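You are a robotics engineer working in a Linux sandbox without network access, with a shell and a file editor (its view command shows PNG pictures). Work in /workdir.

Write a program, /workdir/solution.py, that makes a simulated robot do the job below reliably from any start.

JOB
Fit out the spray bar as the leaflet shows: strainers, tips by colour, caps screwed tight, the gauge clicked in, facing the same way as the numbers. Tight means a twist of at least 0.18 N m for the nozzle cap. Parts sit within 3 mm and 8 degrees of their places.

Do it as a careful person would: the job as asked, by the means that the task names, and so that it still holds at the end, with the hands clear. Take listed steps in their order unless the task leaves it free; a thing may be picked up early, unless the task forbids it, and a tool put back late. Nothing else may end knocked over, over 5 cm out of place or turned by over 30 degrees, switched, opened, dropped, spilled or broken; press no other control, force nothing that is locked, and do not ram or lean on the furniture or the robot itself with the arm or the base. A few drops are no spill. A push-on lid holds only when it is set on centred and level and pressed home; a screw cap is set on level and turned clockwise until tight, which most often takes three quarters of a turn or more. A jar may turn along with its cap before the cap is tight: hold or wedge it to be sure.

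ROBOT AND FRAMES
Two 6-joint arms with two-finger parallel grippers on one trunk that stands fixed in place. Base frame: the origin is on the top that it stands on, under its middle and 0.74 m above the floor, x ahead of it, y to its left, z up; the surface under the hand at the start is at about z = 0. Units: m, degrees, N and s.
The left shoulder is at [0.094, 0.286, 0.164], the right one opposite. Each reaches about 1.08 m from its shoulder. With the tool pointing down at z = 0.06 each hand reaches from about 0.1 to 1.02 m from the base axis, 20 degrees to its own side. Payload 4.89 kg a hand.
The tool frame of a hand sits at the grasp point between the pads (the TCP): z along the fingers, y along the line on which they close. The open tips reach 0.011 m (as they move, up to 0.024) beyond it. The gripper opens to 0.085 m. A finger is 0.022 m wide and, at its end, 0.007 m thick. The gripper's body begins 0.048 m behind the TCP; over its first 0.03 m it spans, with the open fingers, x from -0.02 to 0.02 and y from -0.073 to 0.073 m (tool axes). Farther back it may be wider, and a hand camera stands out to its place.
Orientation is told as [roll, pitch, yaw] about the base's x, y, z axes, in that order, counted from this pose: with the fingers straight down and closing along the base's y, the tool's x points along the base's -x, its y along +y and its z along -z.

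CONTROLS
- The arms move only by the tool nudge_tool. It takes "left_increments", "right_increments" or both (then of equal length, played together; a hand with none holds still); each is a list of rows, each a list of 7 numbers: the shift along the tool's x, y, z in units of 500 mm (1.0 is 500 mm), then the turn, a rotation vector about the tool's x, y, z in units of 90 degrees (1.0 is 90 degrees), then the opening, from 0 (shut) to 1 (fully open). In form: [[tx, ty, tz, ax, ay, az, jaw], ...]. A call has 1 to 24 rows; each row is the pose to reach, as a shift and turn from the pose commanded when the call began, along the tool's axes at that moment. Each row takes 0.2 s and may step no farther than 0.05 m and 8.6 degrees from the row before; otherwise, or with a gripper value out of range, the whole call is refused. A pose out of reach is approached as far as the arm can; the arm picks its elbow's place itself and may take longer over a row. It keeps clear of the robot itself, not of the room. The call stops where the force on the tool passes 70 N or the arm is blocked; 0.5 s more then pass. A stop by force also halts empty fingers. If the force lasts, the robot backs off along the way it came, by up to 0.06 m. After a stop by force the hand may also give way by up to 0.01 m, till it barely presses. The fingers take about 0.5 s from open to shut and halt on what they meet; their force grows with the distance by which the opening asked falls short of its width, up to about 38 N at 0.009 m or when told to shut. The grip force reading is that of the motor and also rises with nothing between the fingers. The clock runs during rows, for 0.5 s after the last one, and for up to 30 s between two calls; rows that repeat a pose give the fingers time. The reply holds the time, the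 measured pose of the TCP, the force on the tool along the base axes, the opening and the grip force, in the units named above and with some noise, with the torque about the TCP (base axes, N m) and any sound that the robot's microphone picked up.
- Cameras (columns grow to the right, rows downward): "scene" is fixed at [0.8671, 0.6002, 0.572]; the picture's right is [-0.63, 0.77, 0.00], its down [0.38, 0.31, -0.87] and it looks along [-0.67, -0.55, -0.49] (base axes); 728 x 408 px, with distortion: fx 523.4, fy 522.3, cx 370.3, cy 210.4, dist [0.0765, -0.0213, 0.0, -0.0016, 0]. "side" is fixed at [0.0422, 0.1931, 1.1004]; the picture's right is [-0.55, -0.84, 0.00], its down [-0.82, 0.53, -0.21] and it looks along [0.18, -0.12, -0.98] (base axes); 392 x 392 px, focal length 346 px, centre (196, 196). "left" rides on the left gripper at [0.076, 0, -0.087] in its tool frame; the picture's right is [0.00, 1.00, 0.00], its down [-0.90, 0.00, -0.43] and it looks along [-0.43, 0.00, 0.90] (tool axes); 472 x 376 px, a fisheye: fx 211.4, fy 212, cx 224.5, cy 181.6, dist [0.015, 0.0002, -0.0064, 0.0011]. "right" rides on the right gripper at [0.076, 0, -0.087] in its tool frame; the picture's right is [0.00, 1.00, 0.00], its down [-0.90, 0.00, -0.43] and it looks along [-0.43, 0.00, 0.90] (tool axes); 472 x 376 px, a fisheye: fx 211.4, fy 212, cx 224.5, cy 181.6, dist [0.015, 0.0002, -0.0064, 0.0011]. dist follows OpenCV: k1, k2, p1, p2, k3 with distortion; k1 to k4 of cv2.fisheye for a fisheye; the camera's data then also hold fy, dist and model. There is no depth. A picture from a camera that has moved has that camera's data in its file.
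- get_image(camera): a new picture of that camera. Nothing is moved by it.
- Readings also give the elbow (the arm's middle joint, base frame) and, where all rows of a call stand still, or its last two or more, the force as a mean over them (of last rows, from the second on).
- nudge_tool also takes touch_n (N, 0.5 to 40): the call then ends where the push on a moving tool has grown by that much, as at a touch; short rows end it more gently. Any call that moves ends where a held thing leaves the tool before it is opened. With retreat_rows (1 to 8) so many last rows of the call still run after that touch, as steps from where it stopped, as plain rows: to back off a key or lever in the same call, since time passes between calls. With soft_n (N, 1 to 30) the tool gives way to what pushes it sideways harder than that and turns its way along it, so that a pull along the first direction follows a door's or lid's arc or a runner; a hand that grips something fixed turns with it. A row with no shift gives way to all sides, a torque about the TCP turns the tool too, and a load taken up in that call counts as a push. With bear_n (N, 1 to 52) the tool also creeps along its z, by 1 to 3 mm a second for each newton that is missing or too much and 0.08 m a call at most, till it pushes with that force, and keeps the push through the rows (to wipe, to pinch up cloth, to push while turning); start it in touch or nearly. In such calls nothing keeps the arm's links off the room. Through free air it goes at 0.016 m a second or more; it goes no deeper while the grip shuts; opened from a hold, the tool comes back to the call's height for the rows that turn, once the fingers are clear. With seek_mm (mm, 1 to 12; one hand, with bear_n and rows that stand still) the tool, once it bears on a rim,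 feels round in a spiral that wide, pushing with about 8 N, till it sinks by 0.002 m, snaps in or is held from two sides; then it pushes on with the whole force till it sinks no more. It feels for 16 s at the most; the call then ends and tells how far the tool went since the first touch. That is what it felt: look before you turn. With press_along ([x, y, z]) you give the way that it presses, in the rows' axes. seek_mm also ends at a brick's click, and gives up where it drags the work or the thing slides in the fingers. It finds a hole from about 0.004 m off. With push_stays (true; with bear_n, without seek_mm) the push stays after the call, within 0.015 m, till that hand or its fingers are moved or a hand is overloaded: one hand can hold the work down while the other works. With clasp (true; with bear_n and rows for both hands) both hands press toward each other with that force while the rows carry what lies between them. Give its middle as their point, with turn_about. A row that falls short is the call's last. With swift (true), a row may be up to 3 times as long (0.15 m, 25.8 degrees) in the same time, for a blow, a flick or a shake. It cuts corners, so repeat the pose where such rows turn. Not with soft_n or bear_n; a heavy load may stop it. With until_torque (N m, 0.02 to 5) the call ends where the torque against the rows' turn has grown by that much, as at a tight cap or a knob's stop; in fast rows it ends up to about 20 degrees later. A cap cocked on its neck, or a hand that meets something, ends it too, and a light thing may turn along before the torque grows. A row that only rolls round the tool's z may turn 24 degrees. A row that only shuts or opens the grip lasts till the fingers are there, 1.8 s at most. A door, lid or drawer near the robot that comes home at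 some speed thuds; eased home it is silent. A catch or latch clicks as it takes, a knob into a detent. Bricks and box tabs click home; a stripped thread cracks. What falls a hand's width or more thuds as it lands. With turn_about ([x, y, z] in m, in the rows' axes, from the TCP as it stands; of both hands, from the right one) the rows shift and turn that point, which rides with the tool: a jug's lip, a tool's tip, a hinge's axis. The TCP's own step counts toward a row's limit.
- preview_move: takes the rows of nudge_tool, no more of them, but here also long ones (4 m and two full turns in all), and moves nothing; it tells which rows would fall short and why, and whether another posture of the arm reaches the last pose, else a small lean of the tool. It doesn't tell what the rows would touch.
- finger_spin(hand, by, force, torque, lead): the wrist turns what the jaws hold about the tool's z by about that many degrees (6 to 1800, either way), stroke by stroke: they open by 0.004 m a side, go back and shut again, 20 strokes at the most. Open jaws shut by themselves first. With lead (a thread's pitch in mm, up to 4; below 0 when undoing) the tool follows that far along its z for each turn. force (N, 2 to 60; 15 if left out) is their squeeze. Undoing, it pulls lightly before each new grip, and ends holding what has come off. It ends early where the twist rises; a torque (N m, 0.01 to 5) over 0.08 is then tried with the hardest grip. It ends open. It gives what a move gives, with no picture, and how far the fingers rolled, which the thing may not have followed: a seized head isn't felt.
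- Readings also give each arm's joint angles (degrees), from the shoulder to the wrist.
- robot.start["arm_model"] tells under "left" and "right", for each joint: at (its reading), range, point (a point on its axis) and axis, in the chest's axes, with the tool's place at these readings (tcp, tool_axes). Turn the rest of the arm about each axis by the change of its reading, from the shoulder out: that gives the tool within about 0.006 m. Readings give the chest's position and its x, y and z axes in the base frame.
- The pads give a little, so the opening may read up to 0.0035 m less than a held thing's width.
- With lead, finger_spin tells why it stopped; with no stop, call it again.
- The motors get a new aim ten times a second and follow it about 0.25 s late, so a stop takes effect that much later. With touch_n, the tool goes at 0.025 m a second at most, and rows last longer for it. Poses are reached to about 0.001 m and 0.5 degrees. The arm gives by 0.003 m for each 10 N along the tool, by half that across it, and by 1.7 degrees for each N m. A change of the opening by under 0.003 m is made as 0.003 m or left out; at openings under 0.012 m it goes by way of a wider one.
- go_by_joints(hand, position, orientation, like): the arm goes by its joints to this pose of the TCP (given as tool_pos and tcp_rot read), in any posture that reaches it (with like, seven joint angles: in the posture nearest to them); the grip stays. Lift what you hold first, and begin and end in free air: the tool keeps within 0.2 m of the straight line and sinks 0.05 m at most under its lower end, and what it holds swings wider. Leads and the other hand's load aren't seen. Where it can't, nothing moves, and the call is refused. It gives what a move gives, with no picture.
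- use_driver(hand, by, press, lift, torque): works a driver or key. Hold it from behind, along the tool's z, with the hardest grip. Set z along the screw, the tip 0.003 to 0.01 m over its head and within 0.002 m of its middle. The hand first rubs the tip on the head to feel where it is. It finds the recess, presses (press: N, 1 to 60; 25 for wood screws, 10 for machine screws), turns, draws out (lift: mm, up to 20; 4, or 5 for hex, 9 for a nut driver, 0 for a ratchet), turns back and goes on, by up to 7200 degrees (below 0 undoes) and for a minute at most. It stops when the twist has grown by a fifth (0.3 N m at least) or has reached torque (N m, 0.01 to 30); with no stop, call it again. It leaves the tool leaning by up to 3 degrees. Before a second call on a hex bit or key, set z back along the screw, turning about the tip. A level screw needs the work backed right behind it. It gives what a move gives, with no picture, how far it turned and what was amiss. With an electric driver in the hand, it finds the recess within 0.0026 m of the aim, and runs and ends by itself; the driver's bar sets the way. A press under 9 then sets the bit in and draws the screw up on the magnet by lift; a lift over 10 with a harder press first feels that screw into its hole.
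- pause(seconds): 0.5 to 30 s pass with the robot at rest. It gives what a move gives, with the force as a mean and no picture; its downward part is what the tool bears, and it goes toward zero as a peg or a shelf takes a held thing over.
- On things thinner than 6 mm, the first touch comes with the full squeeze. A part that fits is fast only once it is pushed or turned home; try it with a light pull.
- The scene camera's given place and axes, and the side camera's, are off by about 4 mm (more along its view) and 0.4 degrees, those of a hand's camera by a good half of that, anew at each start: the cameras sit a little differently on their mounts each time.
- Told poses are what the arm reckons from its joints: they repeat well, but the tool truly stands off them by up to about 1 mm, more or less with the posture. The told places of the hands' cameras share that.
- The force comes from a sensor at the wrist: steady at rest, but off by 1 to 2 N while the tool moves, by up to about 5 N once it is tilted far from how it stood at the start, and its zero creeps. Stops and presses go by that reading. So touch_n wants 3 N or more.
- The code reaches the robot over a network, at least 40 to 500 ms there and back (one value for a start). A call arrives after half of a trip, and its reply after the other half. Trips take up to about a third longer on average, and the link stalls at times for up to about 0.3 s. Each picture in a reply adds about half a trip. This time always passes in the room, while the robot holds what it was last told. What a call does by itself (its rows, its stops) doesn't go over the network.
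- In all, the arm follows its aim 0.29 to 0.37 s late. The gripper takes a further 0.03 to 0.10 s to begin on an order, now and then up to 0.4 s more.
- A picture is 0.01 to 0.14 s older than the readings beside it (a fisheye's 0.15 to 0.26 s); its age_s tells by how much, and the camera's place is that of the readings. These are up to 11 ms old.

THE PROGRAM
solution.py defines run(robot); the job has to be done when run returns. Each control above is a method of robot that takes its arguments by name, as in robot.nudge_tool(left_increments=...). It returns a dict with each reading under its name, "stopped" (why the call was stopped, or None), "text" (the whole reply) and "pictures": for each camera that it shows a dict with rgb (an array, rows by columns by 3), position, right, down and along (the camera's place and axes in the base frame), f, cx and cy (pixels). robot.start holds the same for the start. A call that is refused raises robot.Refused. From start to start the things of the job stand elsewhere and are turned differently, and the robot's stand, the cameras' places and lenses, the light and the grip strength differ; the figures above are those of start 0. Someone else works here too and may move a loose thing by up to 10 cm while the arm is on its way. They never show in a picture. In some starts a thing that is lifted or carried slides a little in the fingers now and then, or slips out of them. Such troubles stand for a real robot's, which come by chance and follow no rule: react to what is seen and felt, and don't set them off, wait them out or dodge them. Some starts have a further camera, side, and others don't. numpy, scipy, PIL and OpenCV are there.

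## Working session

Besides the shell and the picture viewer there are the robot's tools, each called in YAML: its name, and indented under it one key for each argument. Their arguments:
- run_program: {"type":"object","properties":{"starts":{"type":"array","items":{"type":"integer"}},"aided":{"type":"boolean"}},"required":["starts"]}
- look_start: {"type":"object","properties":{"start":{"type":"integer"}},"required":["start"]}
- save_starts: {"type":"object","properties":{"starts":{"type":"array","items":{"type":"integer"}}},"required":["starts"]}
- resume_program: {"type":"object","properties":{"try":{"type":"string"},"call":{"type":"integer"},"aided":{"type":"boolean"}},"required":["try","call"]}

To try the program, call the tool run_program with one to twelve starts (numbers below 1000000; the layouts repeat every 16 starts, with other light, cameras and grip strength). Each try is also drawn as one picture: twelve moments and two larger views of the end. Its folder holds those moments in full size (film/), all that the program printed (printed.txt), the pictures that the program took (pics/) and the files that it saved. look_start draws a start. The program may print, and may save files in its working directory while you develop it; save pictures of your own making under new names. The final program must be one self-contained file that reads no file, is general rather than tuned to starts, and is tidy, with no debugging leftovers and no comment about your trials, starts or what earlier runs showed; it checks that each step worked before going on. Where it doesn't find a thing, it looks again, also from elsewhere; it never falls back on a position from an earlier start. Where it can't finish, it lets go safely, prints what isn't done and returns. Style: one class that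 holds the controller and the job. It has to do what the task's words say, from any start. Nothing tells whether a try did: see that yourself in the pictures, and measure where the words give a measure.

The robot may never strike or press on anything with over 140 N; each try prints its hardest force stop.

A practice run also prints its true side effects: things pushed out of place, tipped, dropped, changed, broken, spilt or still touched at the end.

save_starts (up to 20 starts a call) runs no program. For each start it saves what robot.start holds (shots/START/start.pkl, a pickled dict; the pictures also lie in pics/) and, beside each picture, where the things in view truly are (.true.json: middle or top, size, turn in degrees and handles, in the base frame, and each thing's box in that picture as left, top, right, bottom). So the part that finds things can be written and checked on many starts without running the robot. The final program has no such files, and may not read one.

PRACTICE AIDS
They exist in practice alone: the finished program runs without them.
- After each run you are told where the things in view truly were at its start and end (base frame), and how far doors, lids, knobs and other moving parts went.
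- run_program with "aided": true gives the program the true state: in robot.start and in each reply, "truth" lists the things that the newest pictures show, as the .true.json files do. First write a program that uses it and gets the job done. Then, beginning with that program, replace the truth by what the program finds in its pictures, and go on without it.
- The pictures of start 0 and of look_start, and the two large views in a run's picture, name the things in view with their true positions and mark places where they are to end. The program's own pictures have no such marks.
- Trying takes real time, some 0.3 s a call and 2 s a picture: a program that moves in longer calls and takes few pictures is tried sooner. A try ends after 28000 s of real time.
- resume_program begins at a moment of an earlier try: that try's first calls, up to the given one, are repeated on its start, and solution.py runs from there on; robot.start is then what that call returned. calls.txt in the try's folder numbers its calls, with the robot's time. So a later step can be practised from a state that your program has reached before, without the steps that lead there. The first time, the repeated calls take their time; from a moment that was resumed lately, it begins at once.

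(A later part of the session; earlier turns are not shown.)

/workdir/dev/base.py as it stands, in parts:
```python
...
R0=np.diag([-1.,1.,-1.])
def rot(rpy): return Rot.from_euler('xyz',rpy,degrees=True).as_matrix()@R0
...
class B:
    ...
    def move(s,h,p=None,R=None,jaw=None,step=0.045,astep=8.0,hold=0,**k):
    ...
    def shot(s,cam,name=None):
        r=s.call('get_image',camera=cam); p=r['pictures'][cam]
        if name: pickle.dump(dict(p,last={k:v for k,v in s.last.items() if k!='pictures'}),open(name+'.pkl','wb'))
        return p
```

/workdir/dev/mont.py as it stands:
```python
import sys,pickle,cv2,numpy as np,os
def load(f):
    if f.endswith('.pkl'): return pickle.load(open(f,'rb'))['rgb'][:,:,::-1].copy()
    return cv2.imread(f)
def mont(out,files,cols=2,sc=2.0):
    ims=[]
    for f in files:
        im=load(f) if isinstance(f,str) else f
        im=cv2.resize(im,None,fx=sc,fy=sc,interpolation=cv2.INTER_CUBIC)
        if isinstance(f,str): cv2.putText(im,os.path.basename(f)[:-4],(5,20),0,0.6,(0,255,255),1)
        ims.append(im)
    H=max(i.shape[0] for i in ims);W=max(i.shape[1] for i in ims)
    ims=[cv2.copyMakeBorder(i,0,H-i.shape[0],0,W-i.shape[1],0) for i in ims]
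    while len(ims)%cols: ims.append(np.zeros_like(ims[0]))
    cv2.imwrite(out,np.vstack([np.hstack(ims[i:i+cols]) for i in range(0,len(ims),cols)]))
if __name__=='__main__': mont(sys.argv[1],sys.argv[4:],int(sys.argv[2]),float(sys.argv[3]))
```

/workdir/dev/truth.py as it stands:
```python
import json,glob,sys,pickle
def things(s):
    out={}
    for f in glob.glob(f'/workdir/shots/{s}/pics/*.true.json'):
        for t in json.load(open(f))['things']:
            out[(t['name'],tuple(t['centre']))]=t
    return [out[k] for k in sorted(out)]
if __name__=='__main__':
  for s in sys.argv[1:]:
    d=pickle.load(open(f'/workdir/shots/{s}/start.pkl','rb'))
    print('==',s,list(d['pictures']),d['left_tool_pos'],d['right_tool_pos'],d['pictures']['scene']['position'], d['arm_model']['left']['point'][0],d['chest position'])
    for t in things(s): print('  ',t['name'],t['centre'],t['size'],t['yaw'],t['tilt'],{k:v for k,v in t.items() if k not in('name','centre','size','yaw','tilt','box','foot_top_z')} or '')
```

run_program:
  starts: [0]

```text
start 0: the program ran to its end; ended at 17 s after 44 calls; force stops 0; side effects: none; picture: runs/003_start0/film.png
truly, at the start (base frame, m): nozzle strainer middle [0.185, 0.381, 0.012], turned -31.0 degrees; spray tip middle [0.345, 0.271, 0.018], turned -90.0 degrees; nozzle strainer middle [0.396, 0.356, 0.012], turned 11.0 degrees; spray tip middle [0.321, 0.422, 0.009], turned 70.0 degrees; nozzle strainer middle [0.156, 0.131, 0.012], turned 176.0 degrees; spray tip middle [0.42, 0.239, 0.012], turned 71.0 degrees; nozzle strainer middle [0.182, 0.234, 0.012], turned 30.0 degrees; spray tip middle [0.495, 0.237, 0.012], turned 176.0 degrees; nozzle cap middle [0.182, -0.168, 0.01], turned 21.0 degrees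; nozzle cap middle [0.199, -0.384, 0.018], turned -96.0 degrees; nozzle cap middle [0.277, -0.344, 0.018], turned -85.0 degrees; nozzle cap middle [0.259, -0.403, 0.018], turned -74.0 degrees; pressure gauge middle [0.449, -0.082, 0.011], turned 140.0 degrees; leaflet middle [0.641, 0.008, 0.133], turned -89.0 degrees; black tip block middle [0.345, 0.295, 0.006], turned -90.0 degrees; white strainer block middle [0.255, 0.295, 0.007], turned -90.0 degrees
truly, at the end (base frame, m): nozzle strainer middle [0.185, 0.381, 0.012], turned -31.0 degrees; spray tip middle [0.345, 0.271, 0.018], turned -90.0 degrees; nozzle strainer middle [0.396, 0.356, 0.012], turned 11.0 degrees; spray tip middle [0.321, 0.422, 0.009], turned 70.0 degrees; nozzle strainer middle [0.156, 0.131, 0.012], turned 176.0 degrees; spray tip middle [0.42, 0.239, 0.012], turned 71.0 degrees; nozzle strainer middle [0.182, 0.234, 0.012], turned 30.0 degrees; spray tip middle [0.495, 0.237, 0.012], turned 176.0 degrees; nozzle cap middle [0.182, -0.168, 0.01], turned 21.0 degrees; nozzle cap middle [0.199, -0.384, 0.018], turned -96.0 degrees; nozzle cap middle [0.277, -0.344, 0.018], turned -85.0 degrees; nozzle cap middle [0.259, -0.403, 0.018], turned -74.0 degrees; pressure gauge middle [0.449, -0.082, 0.011], turned 140.0 degrees; white kitting board middle [0.238, -0.364, 0.006], turned -107.0 degrees; blue gauge block middle [0.425, -0.32, 0.011], turned -90.0 degrees; white strainer block middle [0.255, 0.295, 0.007], turned -90.0 degrees
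([0., 0., 0.])) -> every row is in reach {'stopped': None, 'every row is in reach': '', 'pictures': {}} 0.91
left ([0.19, -0.2, 0.04], array([0., 0., 0.])) -> left hand would fall short: row 2, 3 (row 2: the arm would meet the other arm; short by 0.023 m and 0.0 degrees; no clear posture reaches the last pose from here; it does with the tool turned by [-30.0, 0.0, 0.0] degrees about the base axes) {'stopped': None, 'left hand would fall short': 'row 2, 3 (row 2: the arm would meet the other arm; short by 0.023 m and 0.0 degrees; no clear posture reaches the last pose from here; it does with the tool turned by [-30.0, 0.0, 0.0] degrees about the base axes)', 'pictures': {}} 0.3
left ([0.19, -0.3, 0.04], array([0., 0., 0.])) -> left hand would fall short: row 2, 3 (row 2: the arm would meet the other arm; short by 0.079 m and 0.0 degrees; no clear posture reaches the last pose from here) {'stopped': None, 'left hand would fall short': 'row 2, 3 (row 2: the arm would meet the other arm; short by 0.079 m and 0.0 degrees; no clear posture reaches the last pose from here)', 'pictures': {}} 0.5
left ([0.19, -0.4, 0.04], array([0., 0., 0.])) -> left hand would fall short: row 2, 3 (row 2: the arm would meet the other arm; short by 0.086 m and 0.0 degrees; no clear posture reaches the last pose from here) {'stopped': None, 'left hand would fall short': 'row 2, 3 (row 2: the arm would meet the other arm; short by 0.086 m and 0.0 degrees; no clear posture reaches the last pose from here)', 'pictures': {}} 0.49
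left ([0.19, -0.46, 0.04], array([0., 0., 0.])) -> left hand would fall short: row 2, 3 (row 2: the arm would meet the other arm; short by 0.1 m and 0.0 degrees; no clear posture reaches the last pose from here) {'stopped': None, 'left hand would fall short': 'row 2, 3 (row 2: the arm would meet the other arm; short by 0.1 m and 0.0 degrees; no clear posture reaches the last pose from here)', 'pictures': {}} 0.52
left ([0.15, 0.13, 0.04], array([0., 0., 0.])) -> every row is in reach {'stopped': None, 'every row is in reach': '', 'pictures': {}} 0.27
left ([0.1, 0.13, 0.04], array([0., 0., 0.])) -> every row is in reach {'stopped': None, 'every row is in reach': '', 'pictures': {}} 0.27
left ([0.05, 0.13, 0.04], array([0., 0., 0.])) -> every row is in reach {'stopped': None, 'every row is in reach': '', 'pictures': {}} 0.28
left ([0.0, 0.13, 0.04], array([0., 0., 0.])) -> every row is in reach {'stopped': None, 'every row is in reach': '', 'pictures': {}} 0.22
```

```bash
cd /workdir; R=$(ls -d runs/* | tail -1); cut -c1-700 $R/printed.txt | sed "s/{'stopped.*} / /"; python3 dev/mont.py v/a.png 2 1.6 $R/p{0,1,2,3}.pkl
```

```text
left ([0.3, 0.42, 0.04], array([0., 0., 0.])) -> every row is in reach  0.31
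left ([0.27, 0.42, 0.04], array([0., 0., 0.])) -> left hand would fall short: row 2 (row 2: the arm would meet the robot's body; short by 0.025 m and 0.0 degrees; no clear posture reaches the last pose from here; it does with the tool turned by [-11.0, 11.0, 0.0] degrees about the base axes)  0.33
left ([0.25, 0.42, 0.04], array([0., 0., 0.])) -> left hand would fall short: row 2 (row 2: the arm would meet the robot's body; short by 0.111 m and 0.0 degrees; no clear posture reaches the last pose from here; it does with the tool turned by [-11.0, 11.0, 0.0] degrees about the base axes)  0.37
left ([0.23, 0.42, 0.04], array([0., 0., 0.])) -> left hand would fall short: row 1, 2 (row 1: the arm would meet the robot's body; short by 0.015 m and 0.0 degrees; no clear posture reaches the last pose from here; it does with the tool turned by [0.0, 15.0, 0.0] degrees about the base axes)  0.41
left ([0.2, 0.42, 0.04], array([0., 0., 0.])) -> left hand would fall short: row 1, 2 (row 1: the arm would meet the robot's body; short by 0.042 m and 0.0 degrees; no clear posture reaches the last pose from here; it does with the tool turned by [0.0, 30.0, 0.0] degrees about the base axes)  0.51
left ([0.27, 0.42, 0.04], array([ 0.,  0., 90.])) -> left hand would fall short: row 3 (row 3: the arm would meet the robot's body; short by 0.029 m and 0.0 degrees; no clear posture reaches the last pose from here; it does with the tool turned by [-11.0, 11.0, 0.0] degrees about the base axes)  0.39
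left ([0.25, 0.42, 0.04], array([ 0.,  0., 90.])) -> left hand would fall short: row 3 (row 3: the arm would meet the robot's body; short by 0.049 m and 0.0 degrees; no clear posture reaches the last pose from here; it does with the tool turned by [-11.0, 11.0, 0.0] degrees about the base axes)  0.4
left ([0.23, 0.42, 0.04], array([ 0.,  0., 90.])) -> left hand would fall short: row 3 (row 3: the arm would meet the robot's body; short by 0.069 m and 0.0 degrees; no clear posture reaches the last pose from here; it does with the tool turned by [0.0, 15.0, 0.0] degrees about the base axes)  0.41
left ([0.27, 0.42, 0.04], array([  0.,   0., -90.])) -> left hand would fall short: row 3 (row 3: the arm would meet the robot's body; short by 0.029 m and 0.0 degrees; no clear posture reaches the last pose from here; it does with the tool turned by [0.0, 15.0, 0.0] degrees about the base axes)  0.37
left ([0.25, 0.42, 0.04], array([  0.,   0., -90.])) -> left hand would fall short: row 3 (row 3: the arm would meet the robot's body; short by 0.049 m and 0.0 degrees; no clear posture reaches the last pose from here; it does with the tool turned by [0.0, 15.0, 0.0] degrees about the base axes)  0.31
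left ([0.23, 0.42, 0.04], array([  0.,   0., -90.])) -> left hand would fall short: row 3 (row 3: the arm would meet the robot's body; short by 0.069 m and 0.0 degrees; no clear posture reaches the last pose from here; it does with the tool turned by [0.0, 15.0, 0.0] degrees about the base axes)  0.3
left ([0.27, 0.42, 0.04], array([  0.,   0., 170.])) -> left hand would fall short: row 3 (row 3: the arm would meet the robot's body; short by 0.029 m and 0.0 degrees; no clear posture reaches the last pose from here; it does with the tool turned by [15.0, -3.0, 0.0] degrees about the base axes)  0.33
left ([0.25, 0.42, 0.04], array([  0.,   0., 170.])) -> left hand would fall short: row 3 (row 3: the arm would meet the robot's body; short by 0.049 m and 0.0 degrees; no clear posture reaches the last pose from here; it does with the tool turned by [15.0, -3.0, 0.0] degrees about the base axes)  0.33
left ([0.23, 0.42, 0.04], array([  0.,   0., 170.])) -> left hand would fall short: row 3 (row 3: the arm would meet the robot's body; short by 0.069 m and 0.0 degrees; no clear posture reaches the last pose from here; it does with the tool turned by [15.0, -3.0, 0.0] degrees about the base axes)  0.39
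left ([0.2, 0.42, 0.03], array([ 0., 20.,  0.])) -> left hand would fall short: row 3 (row 3: the arm would meet the robot's body; short by 0.008 m and 0.0 degrees; no clear posture reaches the last pose from here; it does with the tool turned by [-10.0, 11.0, 4.0] degrees about the base axes)  0.28
left ([0.2, 0.42, 0.03], array([20.,  0., 90.])) -> left hand would fall short: row 3 (row 3: the arm would meet the robot's body; short by 0.016 m and 0.0 degrees; no clear posture reaches the last pose from here)  0.48
left ([0.2, 0.42, 0.03], array([-20.,   0., -90.])) -> left hand would fall short: row 3 (row 3: the arm would meet the robot's body; short by 0.016 m and 0.0 degrees; no clear posture reaches the last pose from here)  0.45
left ([0.2, 0.42, 0.03], array([  4., -20., 169.])) -> left hand would fall short: row 3 (row 3: the arm would meet the robot's body; short by 0.008 m and 0.0 degrees; no clear posture reaches the last pose from here; it does with the tool turned by [-8.0, 12.0, 3.0] degrees about the base axes)  0.44
left ([0.2, 0.42, 0.03], array([ 0., 30.,  0.])) -> every row is in reach  0.25
left ([0.2, 0.42, 0.03], array([30.,  0., 90.])) -> left hand would fall short: row 3 (row 3: the arm would meet the robot's body; short by 0.013 m and 0.0 degrees; no clear posture reaches the last pose from here; it does with the tool turned by [0.0, 30.0, 0.0] degrees about the base axes)  0.46
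left ([0.2, 0.42, 0.03], array([-30.,   0., -90.])) -> left hand would fall short: row 3 (row 3: the arm would meet the robot's body; short by 0.013 m and 0.0 degrees; no clear posture reaches the last pose from here; it does with the tool turned by [0.0, 30.0, 0.0] degrees about the base axes)  0.34
left ([0.2, 0.42, 0.03], array([  6., -29., 168.])) -> every row is in reach  0.27
left ([0.2, 0.42, 0.03], array([ 0., 45.,  0.])) -> every row is in reach  0.32
left ([0.2, 0.42, 0.03], array([45.,  0., 90.])) -> left hand would fall short: row 3 (row 3: the arm would meet the robot's body; short by 0.006 m and 0.0 degrees; no clear posture reaches the last pose from here; it does with the tool turned by [0.0, 15.0, 0.0] degrees about the base axes)  0.42
left ([0.2, 0.42, 0.03], array([-45.,   0., -90.])) -> left hand would fall short: row 3 (row 3: the arm would meet the robot's body; short by 0.006 m and 0.0 degrees; no clear posture reaches the last pose from here; it does with the tool turned by [0.0, 15.0, 0.0] degrees about the base axes)  0.29
left ([0.2, 0.42, 0.03], array([ 10., -44., 166.])) -> every row is in reach  0.29
left ([0.19, -0.1, 0.04], array([0., 0., 0.])) -> every row is in reach  0.91
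left ([0.19, -0.2, 0.04], array([0., 0., 0.])) -> left hand would fall short: row 2, 3 (row 2: the arm would meet the other arm; short by 0.023 m and 0.0 degrees; no clear posture reaches the last pose from here; it does with the tool turned by [-30.0, 0.0, 0.0] degrees about the base axes)  0.3
left ([0.19, -0.3, 0.04], array([0., 0., 0.])) -> left hand would fall short: row 2, 3 (row 2: the arm would meet the other arm; short by 0.079 m and 0.0 degrees; no clear posture reaches the last pose from here)  0.5
left ([0.19, -0.4, 0.04], array([0., 0., 0.])) -> left hand would fall short: row 2, 3 (row 2: the arm would meet the other arm; short by 0.086 m and 0.0 degrees; no clear posture reaches the last pose from here)  0.49
left ([0.19, -0.46, 0.04], array([0., 0., 0.])) -> left hand would fall short: row 2, 3 (row 2: the arm would meet the other arm; short by 0.1 m and 0.0 degrees; no clear posture reaches the last pose from here)  0.52
left ([0.15, 0.13, 0.04], array([0., 0., 0.])) -> every row is in reach  0.27
left ([0.1, 0.13, 0.04], array([0., 0., 0.])) -> every row is in reach  0.27
left ([0.05, 0.13, 0.04], array([0., 0., 0.])) -> every row is in reach  0.28
left ([0.0, 0.13, 0.04], array([0., 0., 0.])) -> every row is in reach  0.22
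```

View /workdir/v/a.png

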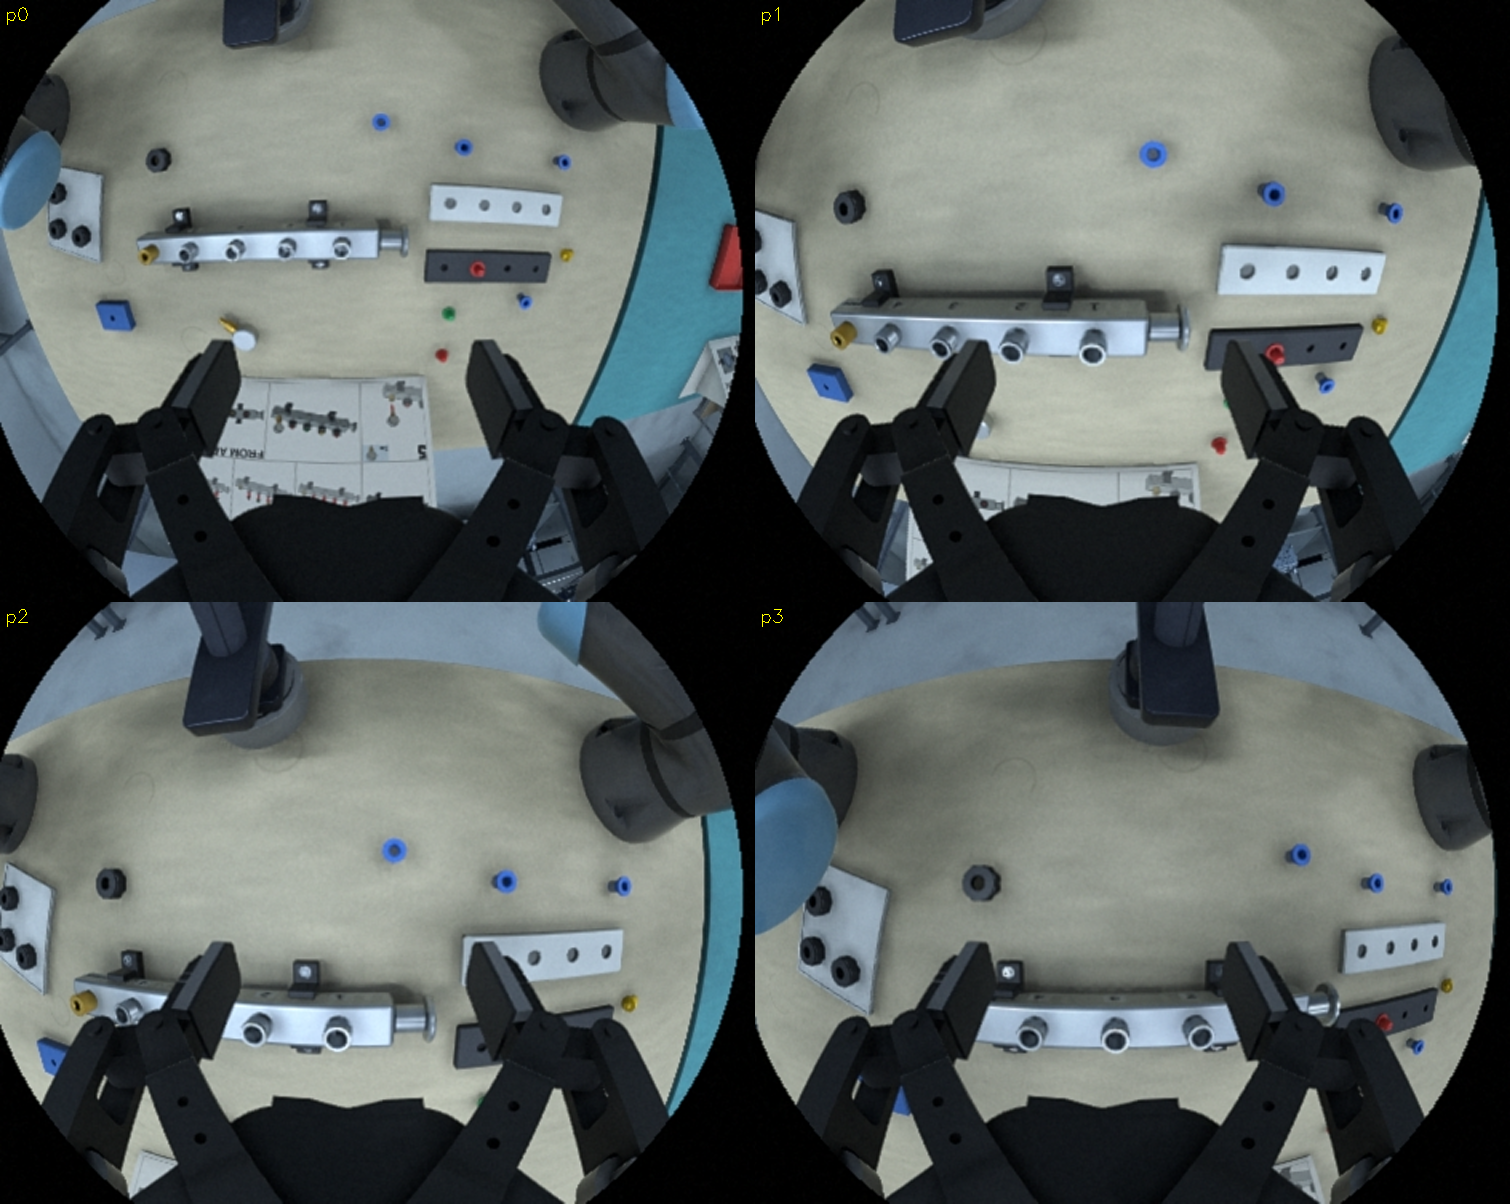

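```bash
cd /workdir; python3 - <<'E'
import pickle,numpy as np,sys,glob
sys.path.insert(0,'dev')
from base import *
np.set_printoptions(precision=4,suppress=True,linewidth=200)
def mount(p,l,h):
    R=rot(l[h+'_tcp_rot']); C=np.array([p['right'],p['down'],p['along']]).T
    return R.T@(p['position']-l[h+'_tool_pos']), Rot.from_matrix(np.array([[0,-.9022,-.4313],[1,0,0],[0,-.4313,.9022]]).T@R.T@C).as_rotvec(degrees=True)
for s in range(6):
    d=pickle.load(open(f'/workdir/shots/{s}/start.pkl','rb'))
    print(s,*mount(d['pictures']['left'],d,'left'),*mount(d['pictures']['right'],d,'right'))
for f in sorted(glob.glob('runs/002_start0/*.pkl')+glob.glob('runs/003_start0/*.pkl')):
    p=pickle.load(open(f,'rb')); h='left' if any(k in f for k in('l0','tip','str','/p')) else 'right'
    print(f,h,*mount(p,p['last'],h),p['age_s'])
E
cat dev/base.py > solution.py; cat >> solution.py <<'E'
def Rz(a): return Rot.from_euler('z',a,degrees=True).as_matrix()
def Ry(a): return Rot.from_euler('y',a,degrees=True).as_matrix()
def run(robot):
    b=B(robot)
    def view(h,name,t,yaw,pitch,off):
        R=Rz(yaw)@Ry(pitch)@R0
        r=b.move(h,np.array(t)-R@np.array(off),R,hold=3)
        if r['stopped'] or 'short' in r['text']: print(name,r['text'])
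        b.shot(h,name)
    def orbit(h,name,t,yaws,side=True,d=0.045):
        b.move(h,[t[0],t[1],0.2],rot([0,0,0]))
        for y in yaws:
            view(h,f'{name}_{y}_a',t,y,0,[0,0,d])
            view(h,f'{name}_{y}_b',t,y,0,[0.05,0,d])
            if side and y in side: view(h,f'{name}_{y}_c',t,y,-30,[-0.015,0,d])
            view(h,f'{name}_{y}_d',t,y,0,[0,0,d+0.08])
        b.move(h,None,rot([0,0,0]))
        b.move(h,[t[0],t[1],0.25],rot([0,0,0]))
    b.move('right',[0.45,-0.5,0.3],rot([0,0,0]))
    b.move('left',[0.48,0.42,0.1],rot([0,0,0]),hold=3)
    for j in (1,0.8,0.6,0.47,0.4,0.3,0.2,0.14,0):
        b.move('left',jaw=j,hold=5);b.shot('left',f'Ljaw{j}')
        b.move('right',[0.48,-0.48,0.1],jaw=j,hold=5);b.shot('right',f'Rjaw{j}')
    b.move('left',[0.4,0.35,0.2],jaw=1); b.move('right',[0.45,-0.5,0.3],jaw=1)
    orbit('left','str',[0.396,0.356,0.012],(0,90,150,60,-60,-140),(0,90))
    orbit('left','grn',[0.42,0.239,0.012],(0,90,-80),(0,))
    orbit('left','lie',[0.321,0.422,0.009],(0,90,150,-70),(150,))
    orbit('left','neckL',[0.3,0.03,0.08],(0,80,150,-70),(0,))
    b.move('left',[0.4,0.45,0.3])
    b.move('right',[0.3,-0.2,0.3])
    orbit('right','neckR',[0.3,-0.17,0.08],(0,80,-70,-150),(0,))
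    orbit('right','cap',[0.182,-0.168,0.01],(0,90),())
    orbit('right','gauge',[0.425,-0.1,0.011],(0,80,-70),())
E
```

```text
0 [ 0.0758  0.001  -0.0879] [-0.     -0.0103  0.0611] [ 0.0761  0.     -0.088 ] [-0.0076  0.0005  0.0543]
1 [ 0.0767 -0.0002 -0.0879] [ 0.1     0.0227 -0.034 ] [ 0.0759 -0.0005 -0.0879] [ 0.118   0.0349 -0.0341]
2 [ 0.0757  0.0008 -0.0875] [ 0.     -0.0525  0.0209] [ 0.0761  0.0002 -0.0876] [-0.0155 -0.04    0.0572]
3 [ 0.0753  0.0009 -0.0877] [ 0.1076 -0.0104  0.0489] [ 0.0761  0.0001 -0.0881] [ 0.1153  0.0472 -0.01  ]
4 [ 0.0769  0.     -0.0878] [-0.0128 -0.0644 -0.1022] [ 0.0759 -0.0002 -0.0877] [ 0.0051 -0.0692 -0.0973]
5 [ 0.0761  0.001  -0.088 ] [-0.036  -0.0431  0.0329] [ 0.0759  0.0003 -0.0877] [-0.0333 -0.0703 -0.0074]
runs/002_start0/bar0.pkl right [ 0.076   0.0001 -0.088 ] [ 0.136  -0.1083 -0.0414] 0.231
runs/002_start0/bar1.pkl right [ 0.0766  0.0001 -0.0881] [0.0027 0.0433 0.0363] 0.225
runs/002_start0/bar2.pkl right [ 0.0759  0.0005 -0.0881] [-0.0331 -0.1384 -0.0557] 0.243
runs/002_start0/cap.pkl right [ 0.0765  0.0002 -0.0876] [-0.0721 -0.0098 -0.0231] 0.245
runs/002_start0/gauge.pkl right [ 0.0761 -0.     -0.088 ] [-0.0159 -0.0101 -0.0069] 0.224
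runs/002_start0/l0.pkl left [ 0.0758  0.001  -0.0878] [ 0.0923 -0.0831  0.0191] 0.235
runs/002_start0/leaf0.pkl right [ 0.0761 -0.0003 -0.0881] [-0.0984 -0.0393  0.0039] 0.232
runs/002_start0/leaf1.pkl right [ 0.076   0.0007 -0.0878] [-0.0111 -0.1372 -0.0491] 0.226
runs/002_start0/leaf2.pkl right [ 0.0758 -0.0005 -0.0883] [-0.0063  0.0441  0.084 ] 0.246
runs/002_start0/leaf3.pkl right [ 0.0753  0.     -0.0885] [ 0.0131 -0.0105  0.0138] 0.239
runs/002_start0/leaf4.pkl right [ 0.0754  0.0005 -0.0882] [-0.0206 -0.1263 -0.026 ] 0.23
runs/002_start0/leaf5.pkl right [ 0.0756 -0.     -0.0879] [ 0.0095 -0.1439 -0.0642] 0.234
runs/002_start0/leaf6.pkl right [ 0.0759  0.0001 -0.0882] [-0.0985  0.0521 -0.0101] 0.214
runs/002_start0/leaf7.pkl right [ 0.0755 -0.0005 -0.088 ] [-0.0353  0.075   0.0523] 0.232
runs/002_start0/leaf8.pkl right [ 0.0758 -0.0001 -0.088 ] [-0.0562  0.0358  0.0779] 0.216
runs/002_start0/str.pkl left [ 0.0767  0.0012 -0.0877] [-0.054  -0.1403  0.0011] 0.253
runs/002_start0/tip.pkl left [ 0.0764  0.0012 -0.0879] [-0.0925 -0.2183 -0.0423] 0.247
runs/002_start0/tiplie.pkl left [ 0.0762  0.0007 -0.0875] [-0.0487  0.0448  0.0963] 0.226
runs/003_start0/p0.pkl left [ 0.0757  0.0015 -0.088 ] [ 0.1307 -0.1999 -0.0431] 0.258
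runs/003_start0/p1.pkl left [ 0.0762  0.001  -0.0878] [-0.1001 -0.0801  0.003 ] 0.241
runs/003_start0/p2.pkl left [ 0.076   0.0009 -0.0878] [ 0.0483 -0.0314  0.0732] 0.255
runs/003_start0/p3.pkl left [ 0.0766  0.0005 -0.0876] [-0.0115 -0.1887 -0.0743] 0.235
```

run_program:
  starts: [0]

```text
start 0: the program ran to its end; ended at 308 s after 232 calls; force stops 0; side effects: none; picture: runs/004_start0/film.png
truly, at the start (base frame, m): nozzle strainer middle [0.185, 0.381, 0.012], turned -31.0 degrees; spray tip middle [0.345, 0.271, 0.018], turned -90.0 degrees; nozzle strainer middle [0.396, 0.356, 0.012], turned 11.0 degrees; spray tip middle [0.321, 0.422, 0.009], turned 70.0 degrees; nozzle strainer middle [0.156, 0.131, 0.012], turned 176.0 degrees; spray tip middle [0.42, 0.239, 0.012], turned 71.0 degrees; nozzle strainer middle [0.182, 0.234, 0.012], turned 30.0 degrees; spray tip middle [0.495, 0.237, 0.012], turned 176.0 degrees; nozzle cap middle [0.182, -0.168, 0.01], turned 21.0 degrees; nozzle cap middle [0.199, -0.384, 0.018], turned -96.0 degrees; nozzle cap middle [0.277, -0.344, 0.018], turned -85.0 degrees; nozzle cap middle [0.259, -0.403, 0.018], turned -74.0 degrees; pressure gauge middle [0.449, -0.082, 0.011], turned 140.0 degrees; leaflet middle [0.641, 0.008, 0.133], turned -89.0 degrees; black tip block middle [0.345, 0.295, 0.006], turned -90.0 degrees; white strainer block middle [0.255, 0.295, 0.007], turned -90.0 degrees
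truly, at the end (base frame, m): nozzle strainer middle [0.185, 0.381, 0.012], turned -31.0 degrees; spray tip middle [0.345, 0.271, 0.018], turned -90.0 degrees; nozzle strainer middle [0.396, 0.356, 0.012], turned 11.0 degrees; spray tip middle [0.321, 0.422, 0.009], turned 70.0 degrees; nozzle strainer middle [0.156, 0.131, 0.012], turned 176.0 degrees; spray tip middle [0.42, 0.239, 0.012], turned 71.0 degrees; nozzle strainer middle [0.182, 0.234, 0.012], turned 30.0 degrees; spray tip middle [0.495, 0.237, 0.012], turned 176.0 degrees; nozzle cap middle [0.182, -0.168, 0.01], turned 21.0 degrees; nozzle cap middle [0.199, -0.384, 0.018], turned -96.0 degrees; nozzle cap middle [0.277, -0.344, 0.018], turned -85.0 degrees; nozzle cap middle [0.259, -0.403, 0.018], turned -74.0 degrees; pressure gauge middle [0.449, -0.082, 0.011], turned 140.0 degrees; leaflet middle [0.641, 0.008, 0.133], turned -89.0 degrees; blue gauge block middle [0.425, -0.32, 0.011], turned -90.0 degrees; black tip block middle [0.345, 0.295, 0.006], turned -90.0 degrees
w: [0.0528, 0.4171, 0.589]
left hand out of reach, approached as far as the arm can: row 1 (row 1: joint 6 at its end (1 is at the shoulder); short by 0.001 m and 8.0 degrees)
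right_tool_pos: [0.4499, -0.5004, 0.2997]
right_tcp_rot: [-0.1, 0.1, 0.0]
right_wrist_force: [-0.1, -1.0, -0.2]
right_wrist_torque: [0.15, -0.03, -0.01]
right_opening: 0.0851
right_grasp_force: 0.0
right_joint angles: [-31.3, -15.8, 0.0, 110.4, 94.5, 90.1, -31.3]
right_elbow: [-0.035, -0.3538, 0.573]
left joints allow a turn about the tool's z of: [350.0, 0.0]
chest position: [0.0, 0.0001, 0.1639]
chest axes: [[1.0, 0.0, 0.0], [0.0, 1.0, 0.0], [0.0, 0.0, 1.0]]
neckL_-70_b clock: 202.2
left_tool_pos: [0.3012, 0.0348, 0.1448]
left_tcp_rot: [1.0, 0.1, 135.1]
left_wrist_force: [-0.4, -0.1, 0.5]
left_wrist_torque: [0.01, -0.08, 0.02]
left_opening: 0.0851
left_grasp_force: 0.0
left_joint angles: [40.3, -0.4, 0.0, 121.5, 121.1, 89.0, 175.3]
left_elbow: [0.0529, 0.4158, 0.5891]
left hand out of reach, approached as far as the arm can: row 1 (row 1: joint 6 at its end (1 is at the shoulder); short by 0.003 m and 8.0 degrees)
right_tool_pos: [0.4499, -0.5004, 0.2997]
right_tcp_rot: [-0.1, 0.1, 0.0]
right_wrist_force: [-0.1, -1.2, -0.3]
right_wrist_torque: [0.18, -0.04, -0.02]
right_opening: 0.0851
right_grasp_force: 0.1
right_joint angles: [-31.2, -15.8, 0.0, 110.4, 94.5, 90.1, -31.3]
right_elbow: [-0.035, -0.3538, 0.573]
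left joints allow a turn about the tool's z of: [350.0, 0.0]
chest position: [0.0, 0.0001, 0.1639]
chest axes: [[1.0, 0.0, 0.0], [0.0, 1.0, 0.0], [0.0, 0.0, 1.0]]
neckL_-70_d clock: 203.4
left_tool_pos: [0.3019, 0.0356, 0.1447]
left_tcp_rot: [1.0, 0.1, 135.1]
left_wrist_force: [-0.7, -0.2, 0.5]
left_wrist_torque: [0.01, -0.11, 0.02]
left_opening: 0.0851
left_grasp_force: 0.0
left_joint angles: [40.1, -0.4, 0.0, 121.5, 121.1, 89.0, 175.2]
left_elbow: [0.0531, 0.4171, 0.589]
left hand out of reach, approached as far as the arm can: row 1 (row 1: joint 6 at its end (1 is at the shoulder); short by 0.003 m and 8.0 degrees)
right_tool_pos: [0.4499, -0.5004, 0.2997]
right_tcp_rot: [-0.1, 0.1, 0.0]
right_wrist_force: [-0.2, -1.1, -0.4]
right_wrist_torque: [0.17, -0.04, -0.02]
right_opening: 0.0851
right_grasp_force: 0.1
right_joint angles: [-31.2, -15.8, 0.0, 110.4, 94.5, 90.1, -31.3]
right_elbow: [-0.035, -0.3538, 0.573]
left joints allow a turn about the tool's z of: [350.0, 0.0]
chest position: [0.0, 0.0001, 0.1639]
chest axes: [[1.0, 0.0, 0.0], [0.0, 1.0, 0.0], [0.0, 0.0, 1.0]]
```

```bash
cd /workdir; R=runs/004_start0; cat > dev/cam.py <<'E'
import numpy as np, cv2, pickle
from scipy.spatial.transform import Rotation as Rot
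R0=np.diag([-1.,1.,-1.])
def rot(rpy): return Rot.from_euler('xyz',rpy,degrees=True).as_matrix()@R0
def rv(v): return Rot.from_rotvec(v).as_matrix()
def load(f):
    p=pickle.load(open(f,'rb')); C=np.array([p['right'],p['down'],p['along']]).T
    u,s,vt=np.linalg.svd(C); p['R']=u@vt; p['p']=np.array(p['position']); return p
def proj_c(p,X):
    r=np.hypot(X[...,0],X[...,1])+1e-12; t=np.arctan2(r,X[...,2]); k=p['dist']; t2=t*t
    d=t*(1+t2*(k[0]+t2*(k[1]+t2*(k[2]+t2*k[3]))))/r
    return np.stack([p['f']*d*X[...,0]+p['cx'],p['fy']*d*X[...,1]+p['cy']],-1)
def proj(p,X): return proj_c(p,(X-p['p'])@p['R'])
def ray_c(p,uv):
    uv=np.asarray(uv,float); x=(uv[...,0]-p['cx'])/p['f']; y=(uv[...,1]-p['cy'])/p['fy']; d=np.hypot(x,y)+1e-12; t=d.copy(); k=p['dist']
    for _ in range(8):
        t2=t*t; t=d/(1+t2*(k[0]+t2*(k[1]+t2*(k[2]+t2*k[3]))))
    return np.stack([np.sin(t)*x/d,np.sin(t)*y/d,np.cos(t)],-1)
def ray(p,uv): return ray_c(p,uv)@p['R'].T
def crop(p,X,half=0.025,n=300,interp=cv2.INTER_CUBIC):
    z=np.array(X)-p['p']; d=np.linalg.norm(z); z/=d; x=p['R'][:,0]-z*(p['R'][:,0]@z); x/=np.linalg.norm(x); y=np.cross(z,x)
    g=(np.arange(n)+.5)/n*2*half-half
    P=np.array(X)+g[None,:,None]*x+g[:,None,None]*y
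    uv=proj(p,P).astype(np.float32)
    im=cv2.remap(p['rgb'][:,:,::-1].copy(),uv[...,0],uv[...,1],interp)
    def f(Q):
        v=Q-p['p']; s=d/(v@z); return np.stack([((v@x)*s+half)/(2*half)*n-.5,((v@y)*s+half)/(2*half)*n-.5],-1)
    return im,f
E
python3 - <<'E'
import sys; sys.path.insert(0,'dev')
from cam import *; from mont import mont
R='runs/004_start0/'
L=[('str_0_a',[.396,.356,.012]),('str_0_b',[.396,.356,.012]),('str_0_c',[.396,.356,.012]),('str_90_c',[.396,.356,.012]),('grn_0_a',[.42,.239,.012]),('grn_0_b',[.42,.239,.012]),('grn_0_c',[.42,.239,.012]),('lie_0_b',[.321,.422,.009]),('lie_150_b',[.321,.422,.009]),('lie_150_c',[.321,.422,.009]),('neckL_0_a',[.3,.03,.08]),('neckL_0_b',[.3,.03,.08]),('neckL_0_c',[.3,.03,.08]),('neckR_0_a',[.3,-.17,.08]),('neckR_0_b',[.3,-.17,.08]),('neckR_0_c',[.3,-.17,.08]),('cap_0_a',[.182,-.168,.01]),('cap_0_b',[.182,-.168,.01]),('gauge_0_a',[.449,-.082,.011]),('gauge_80_b',[.449,-.082,.011])]
mont('v/a.png',[crop(load(R+n+'.pkl'),X,0.04 if 'gauge' in n or 'neck' in n else 0.022,320)[0] for n,X in L],5,1)
E
```

```text
(no output)
```

View /workdir/v/a.png

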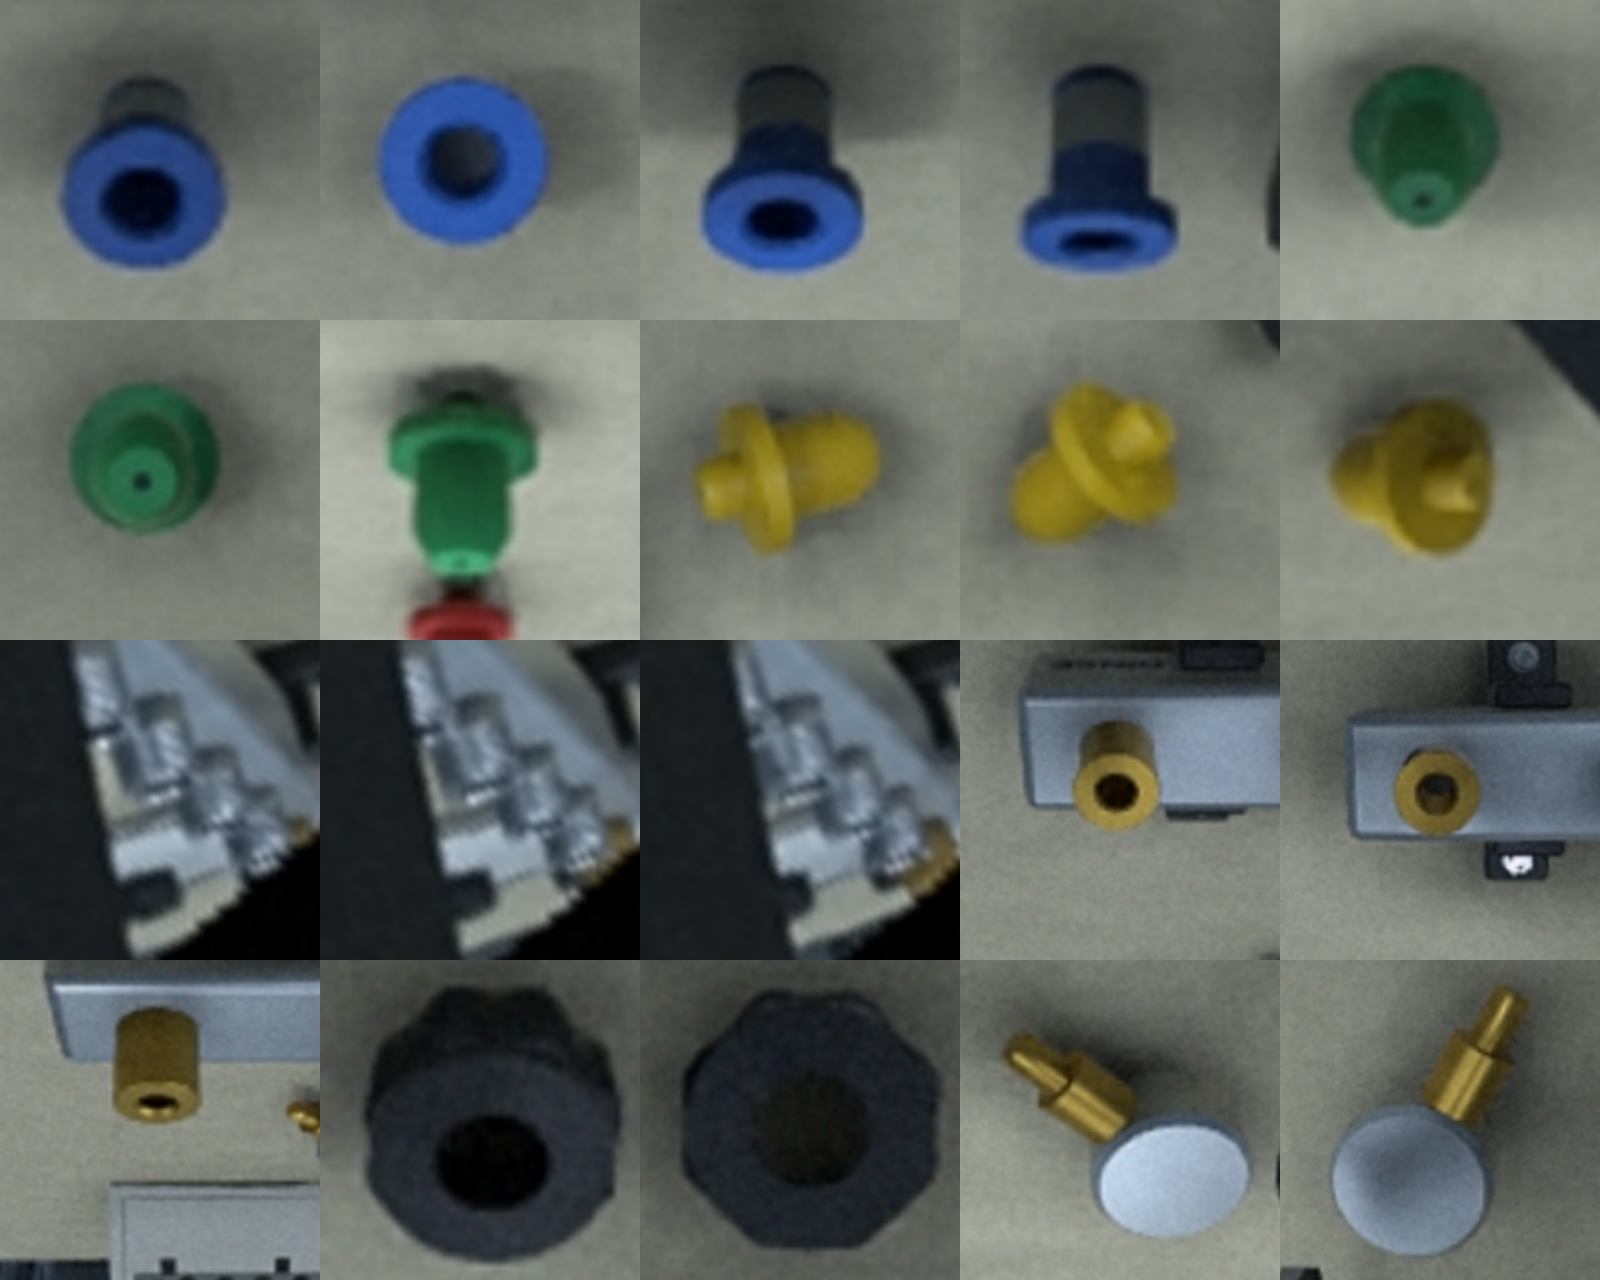

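```bash
cd /workdir; python3 - <<'E'
import sys; sys.path.insert(0,'dev')
from cam import *; from mont import mont
from truth import things
import json
np.set_printoptions(precision=2,suppress=True,linewidth=200)
ims=[]
for s in range(16):
    d=pickle.load(open(f'shots/{s}/start.pkl','rb'))
    for c in ('left','right'):
        im=d['pictures'][c]['rgb']
        ims.append(im[:260,:,::-1].copy()) if c=='left' else 0
        p=dict(d['pictures'][c]); p['R']=np.array([p['right'],p['down'],p['along']]).T; p['p']=p['position']
        g=np.array([[x,y,0] for x in np.arange(.25,.5,.01) for y in np.arange(.15,.5,.01)])*[1,1 if c=='left' else -1,1]
        uv=proj(p,g).round().astype(int); ok=(uv[:,0]>20)&(uv[:,0]<440)&(uv[:,1]>=0)&(uv[:,1]<210)
        if ok.sum()<20: continue
        t=np.median(im[uv[ok,1],uv[ok,0]],0)
        print(s,c,t,t/t[1],'finger',np.median(im[330:360,200:250].reshape(-1,3),0),'noise',im[330:360,200:250].std((0,1)), 'corner',im[:8,:8].mean())
mont('v/a.png',ims,4,1)
E
```

```text
0 left [133. 138. 128.] [0.96 1.   0.93] finger [14. 18. 20.] noise [1.54 1.57 1.54] corner 0.6822916666666666
0 right [157. 163. 153.] [0.96 1.   0.94] finger [16. 19. 20.] noise [2.47 2.54 2.49] corner 1.1770833333333333
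1 left [143. 145. 127.] [0.99 1.   0.88] finger [18. 21. 20.] noise [2.41 2.4  2.42] corner 0.6458333333333334
1 right [163. 161. 141.] [1.01 1.   0.88] finger [17. 18. 17.] noise [1.89 1.9  1.87] corner 0.5885416666666666
2 left [196. 195. 178.] [1.01 1.   0.91] finger [24. 26. 27.] noise [1.76 1.84 1.77] corner 0.328125
2 right [154. 171. 164.] [0.9  1.   0.96] finger [22. 28. 30.] noise [2.25 2.33 2.43] corner 0.4791666666666667
3 left [143. 145. 127.] [0.99 1.   0.88] finger [16. 18. 18.] noise [2.09 2.16 2.18] corner 0.6302083333333334
3 right [140. 148. 141.] [0.95 1.   0.95] finger [16. 19. 20.] noise [1.33 1.3  1.33] corner 0.390625
4 left [159. 158. 143.] [1.01 1.   0.91] finger [16. 19. 20.] noise [1.74 1.78 1.73] corner 0.6197916666666666
4 right [154. 157. 143.] [0.98 1.   0.91] finger [19.5 22.  22. ] noise [1.01 1.06 1.07] corner 0.28125
5 left [178. 177. 156.] [1.01 1.   0.88] finger [20. 23. 23.] noise [2.67 2.71 2.73] corner 1.078125
5 right [155. 160. 145.] [0.97 1.   0.91] finger [15. 18. 18.] noise [1.59 1.67 1.61] corner 0.7447916666666666
6 left [149. 147. 124.] [1.01 1.   0.84] finger [17. 19. 18.] noise [2.03 2.01 1.93] corner 0.8125
6 right [153. 159. 142.] [0.96 1.   0.89] finger [16. 19. 19.] noise [1.36 1.42 1.41] corner 0.359375
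7 left [155. 162. 147.] [0.96 1.   0.91] finger [18.5 22.  23. ] noise [2.23 2.1  2.06] corner 0.5052083333333334
7 right [150. 149. 134.] [1.01 1.   0.9 ] finger [23. 25. 25.] noise [2.13 2.07 2.09] corner 0.6875
8 left [161. 156. 139.] [1.03 1.   0.89] finger [20. 21. 21.] noise [0.96 1.01 0.95] corner 0.25
8 right [145. 147. 135.] [0.99 1.   0.92] finger [17. 19. 19.] noise [2.05 2.06 2.11] corner 0.8072916666666666
9 left [156. 164. 150.] [0.95 1.   0.91] finger [17. 21. 22.] noise [1.79 1.93 1.85] corner 0.3177083333333333
9 right [152. 160. 144.] [0.95 1.   0.9 ] finger [17. 21. 21.] noise [2.33 2.37 2.29] corner 0.9427083333333334
10 left [177. 183. 159.] [0.97 1.   0.87] finger [22. 26. 25.] noise [2.7  2.8  2.79] corner 0.9427083333333334
10 right [157. 159. 138.] [0.99 1.   0.87] finger [18. 19. 18.] noise [1.44 1.47 1.44] corner 0.4479166666666667
11 left [182. 178. 157.] [1.02 1.   0.88] finger [24. 26. 26.] noise [1.27 1.21 1.14] corner 0.3645833333333333
11 right [168.  175.5 167. ] [0.96 1.   0.95] finger [22. 26. 26.] noise [1.31 1.32 1.36] corner 0.359375
12 left [156. 163. 144.] [0.96 1.   0.88] finger [13. 17. 17.] noise [2.15 2.17 2.16] corner 0.6666666666666666
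12 right [161. 162. 140.] [0.99 1.   0.86] finger [18. 20. 19.] noise [1.94 1.86 1.91] corner 0.84375
13 left [131.  134.  113.5] [0.98 1.   0.85] finger [14. 16. 14.] noise [1.47 1.44 1.36] corner 0.25
13 right [160. 158. 133.] [1.01 1.   0.84] finger [17. 18. 16.] noise [1.5  1.55 1.49] corner 0.3020833333333333
14 left [168. 176. 160.] [0.95 1.   0.91] finger [21. 25. 26.] noise [1.95 1.93 1.99] corner 0.53125
14 right [155. 161. 148.] [0.96 1.   0.92] finger [18. 21. 21.] noise [1.79 1.81 1.84] corner 0.75
15 left [148. 155. 143.] [0.95 1.   0.92] finger [16. 19. 20.] noise [1.87 2.1  2.15] corner 0.3229166666666667
15 right [161. 171. 158.] [0.94 1.   0.92] finger [17. 20. 21.] noise [1.93 2.02 2.  ] corner 0.671875
```

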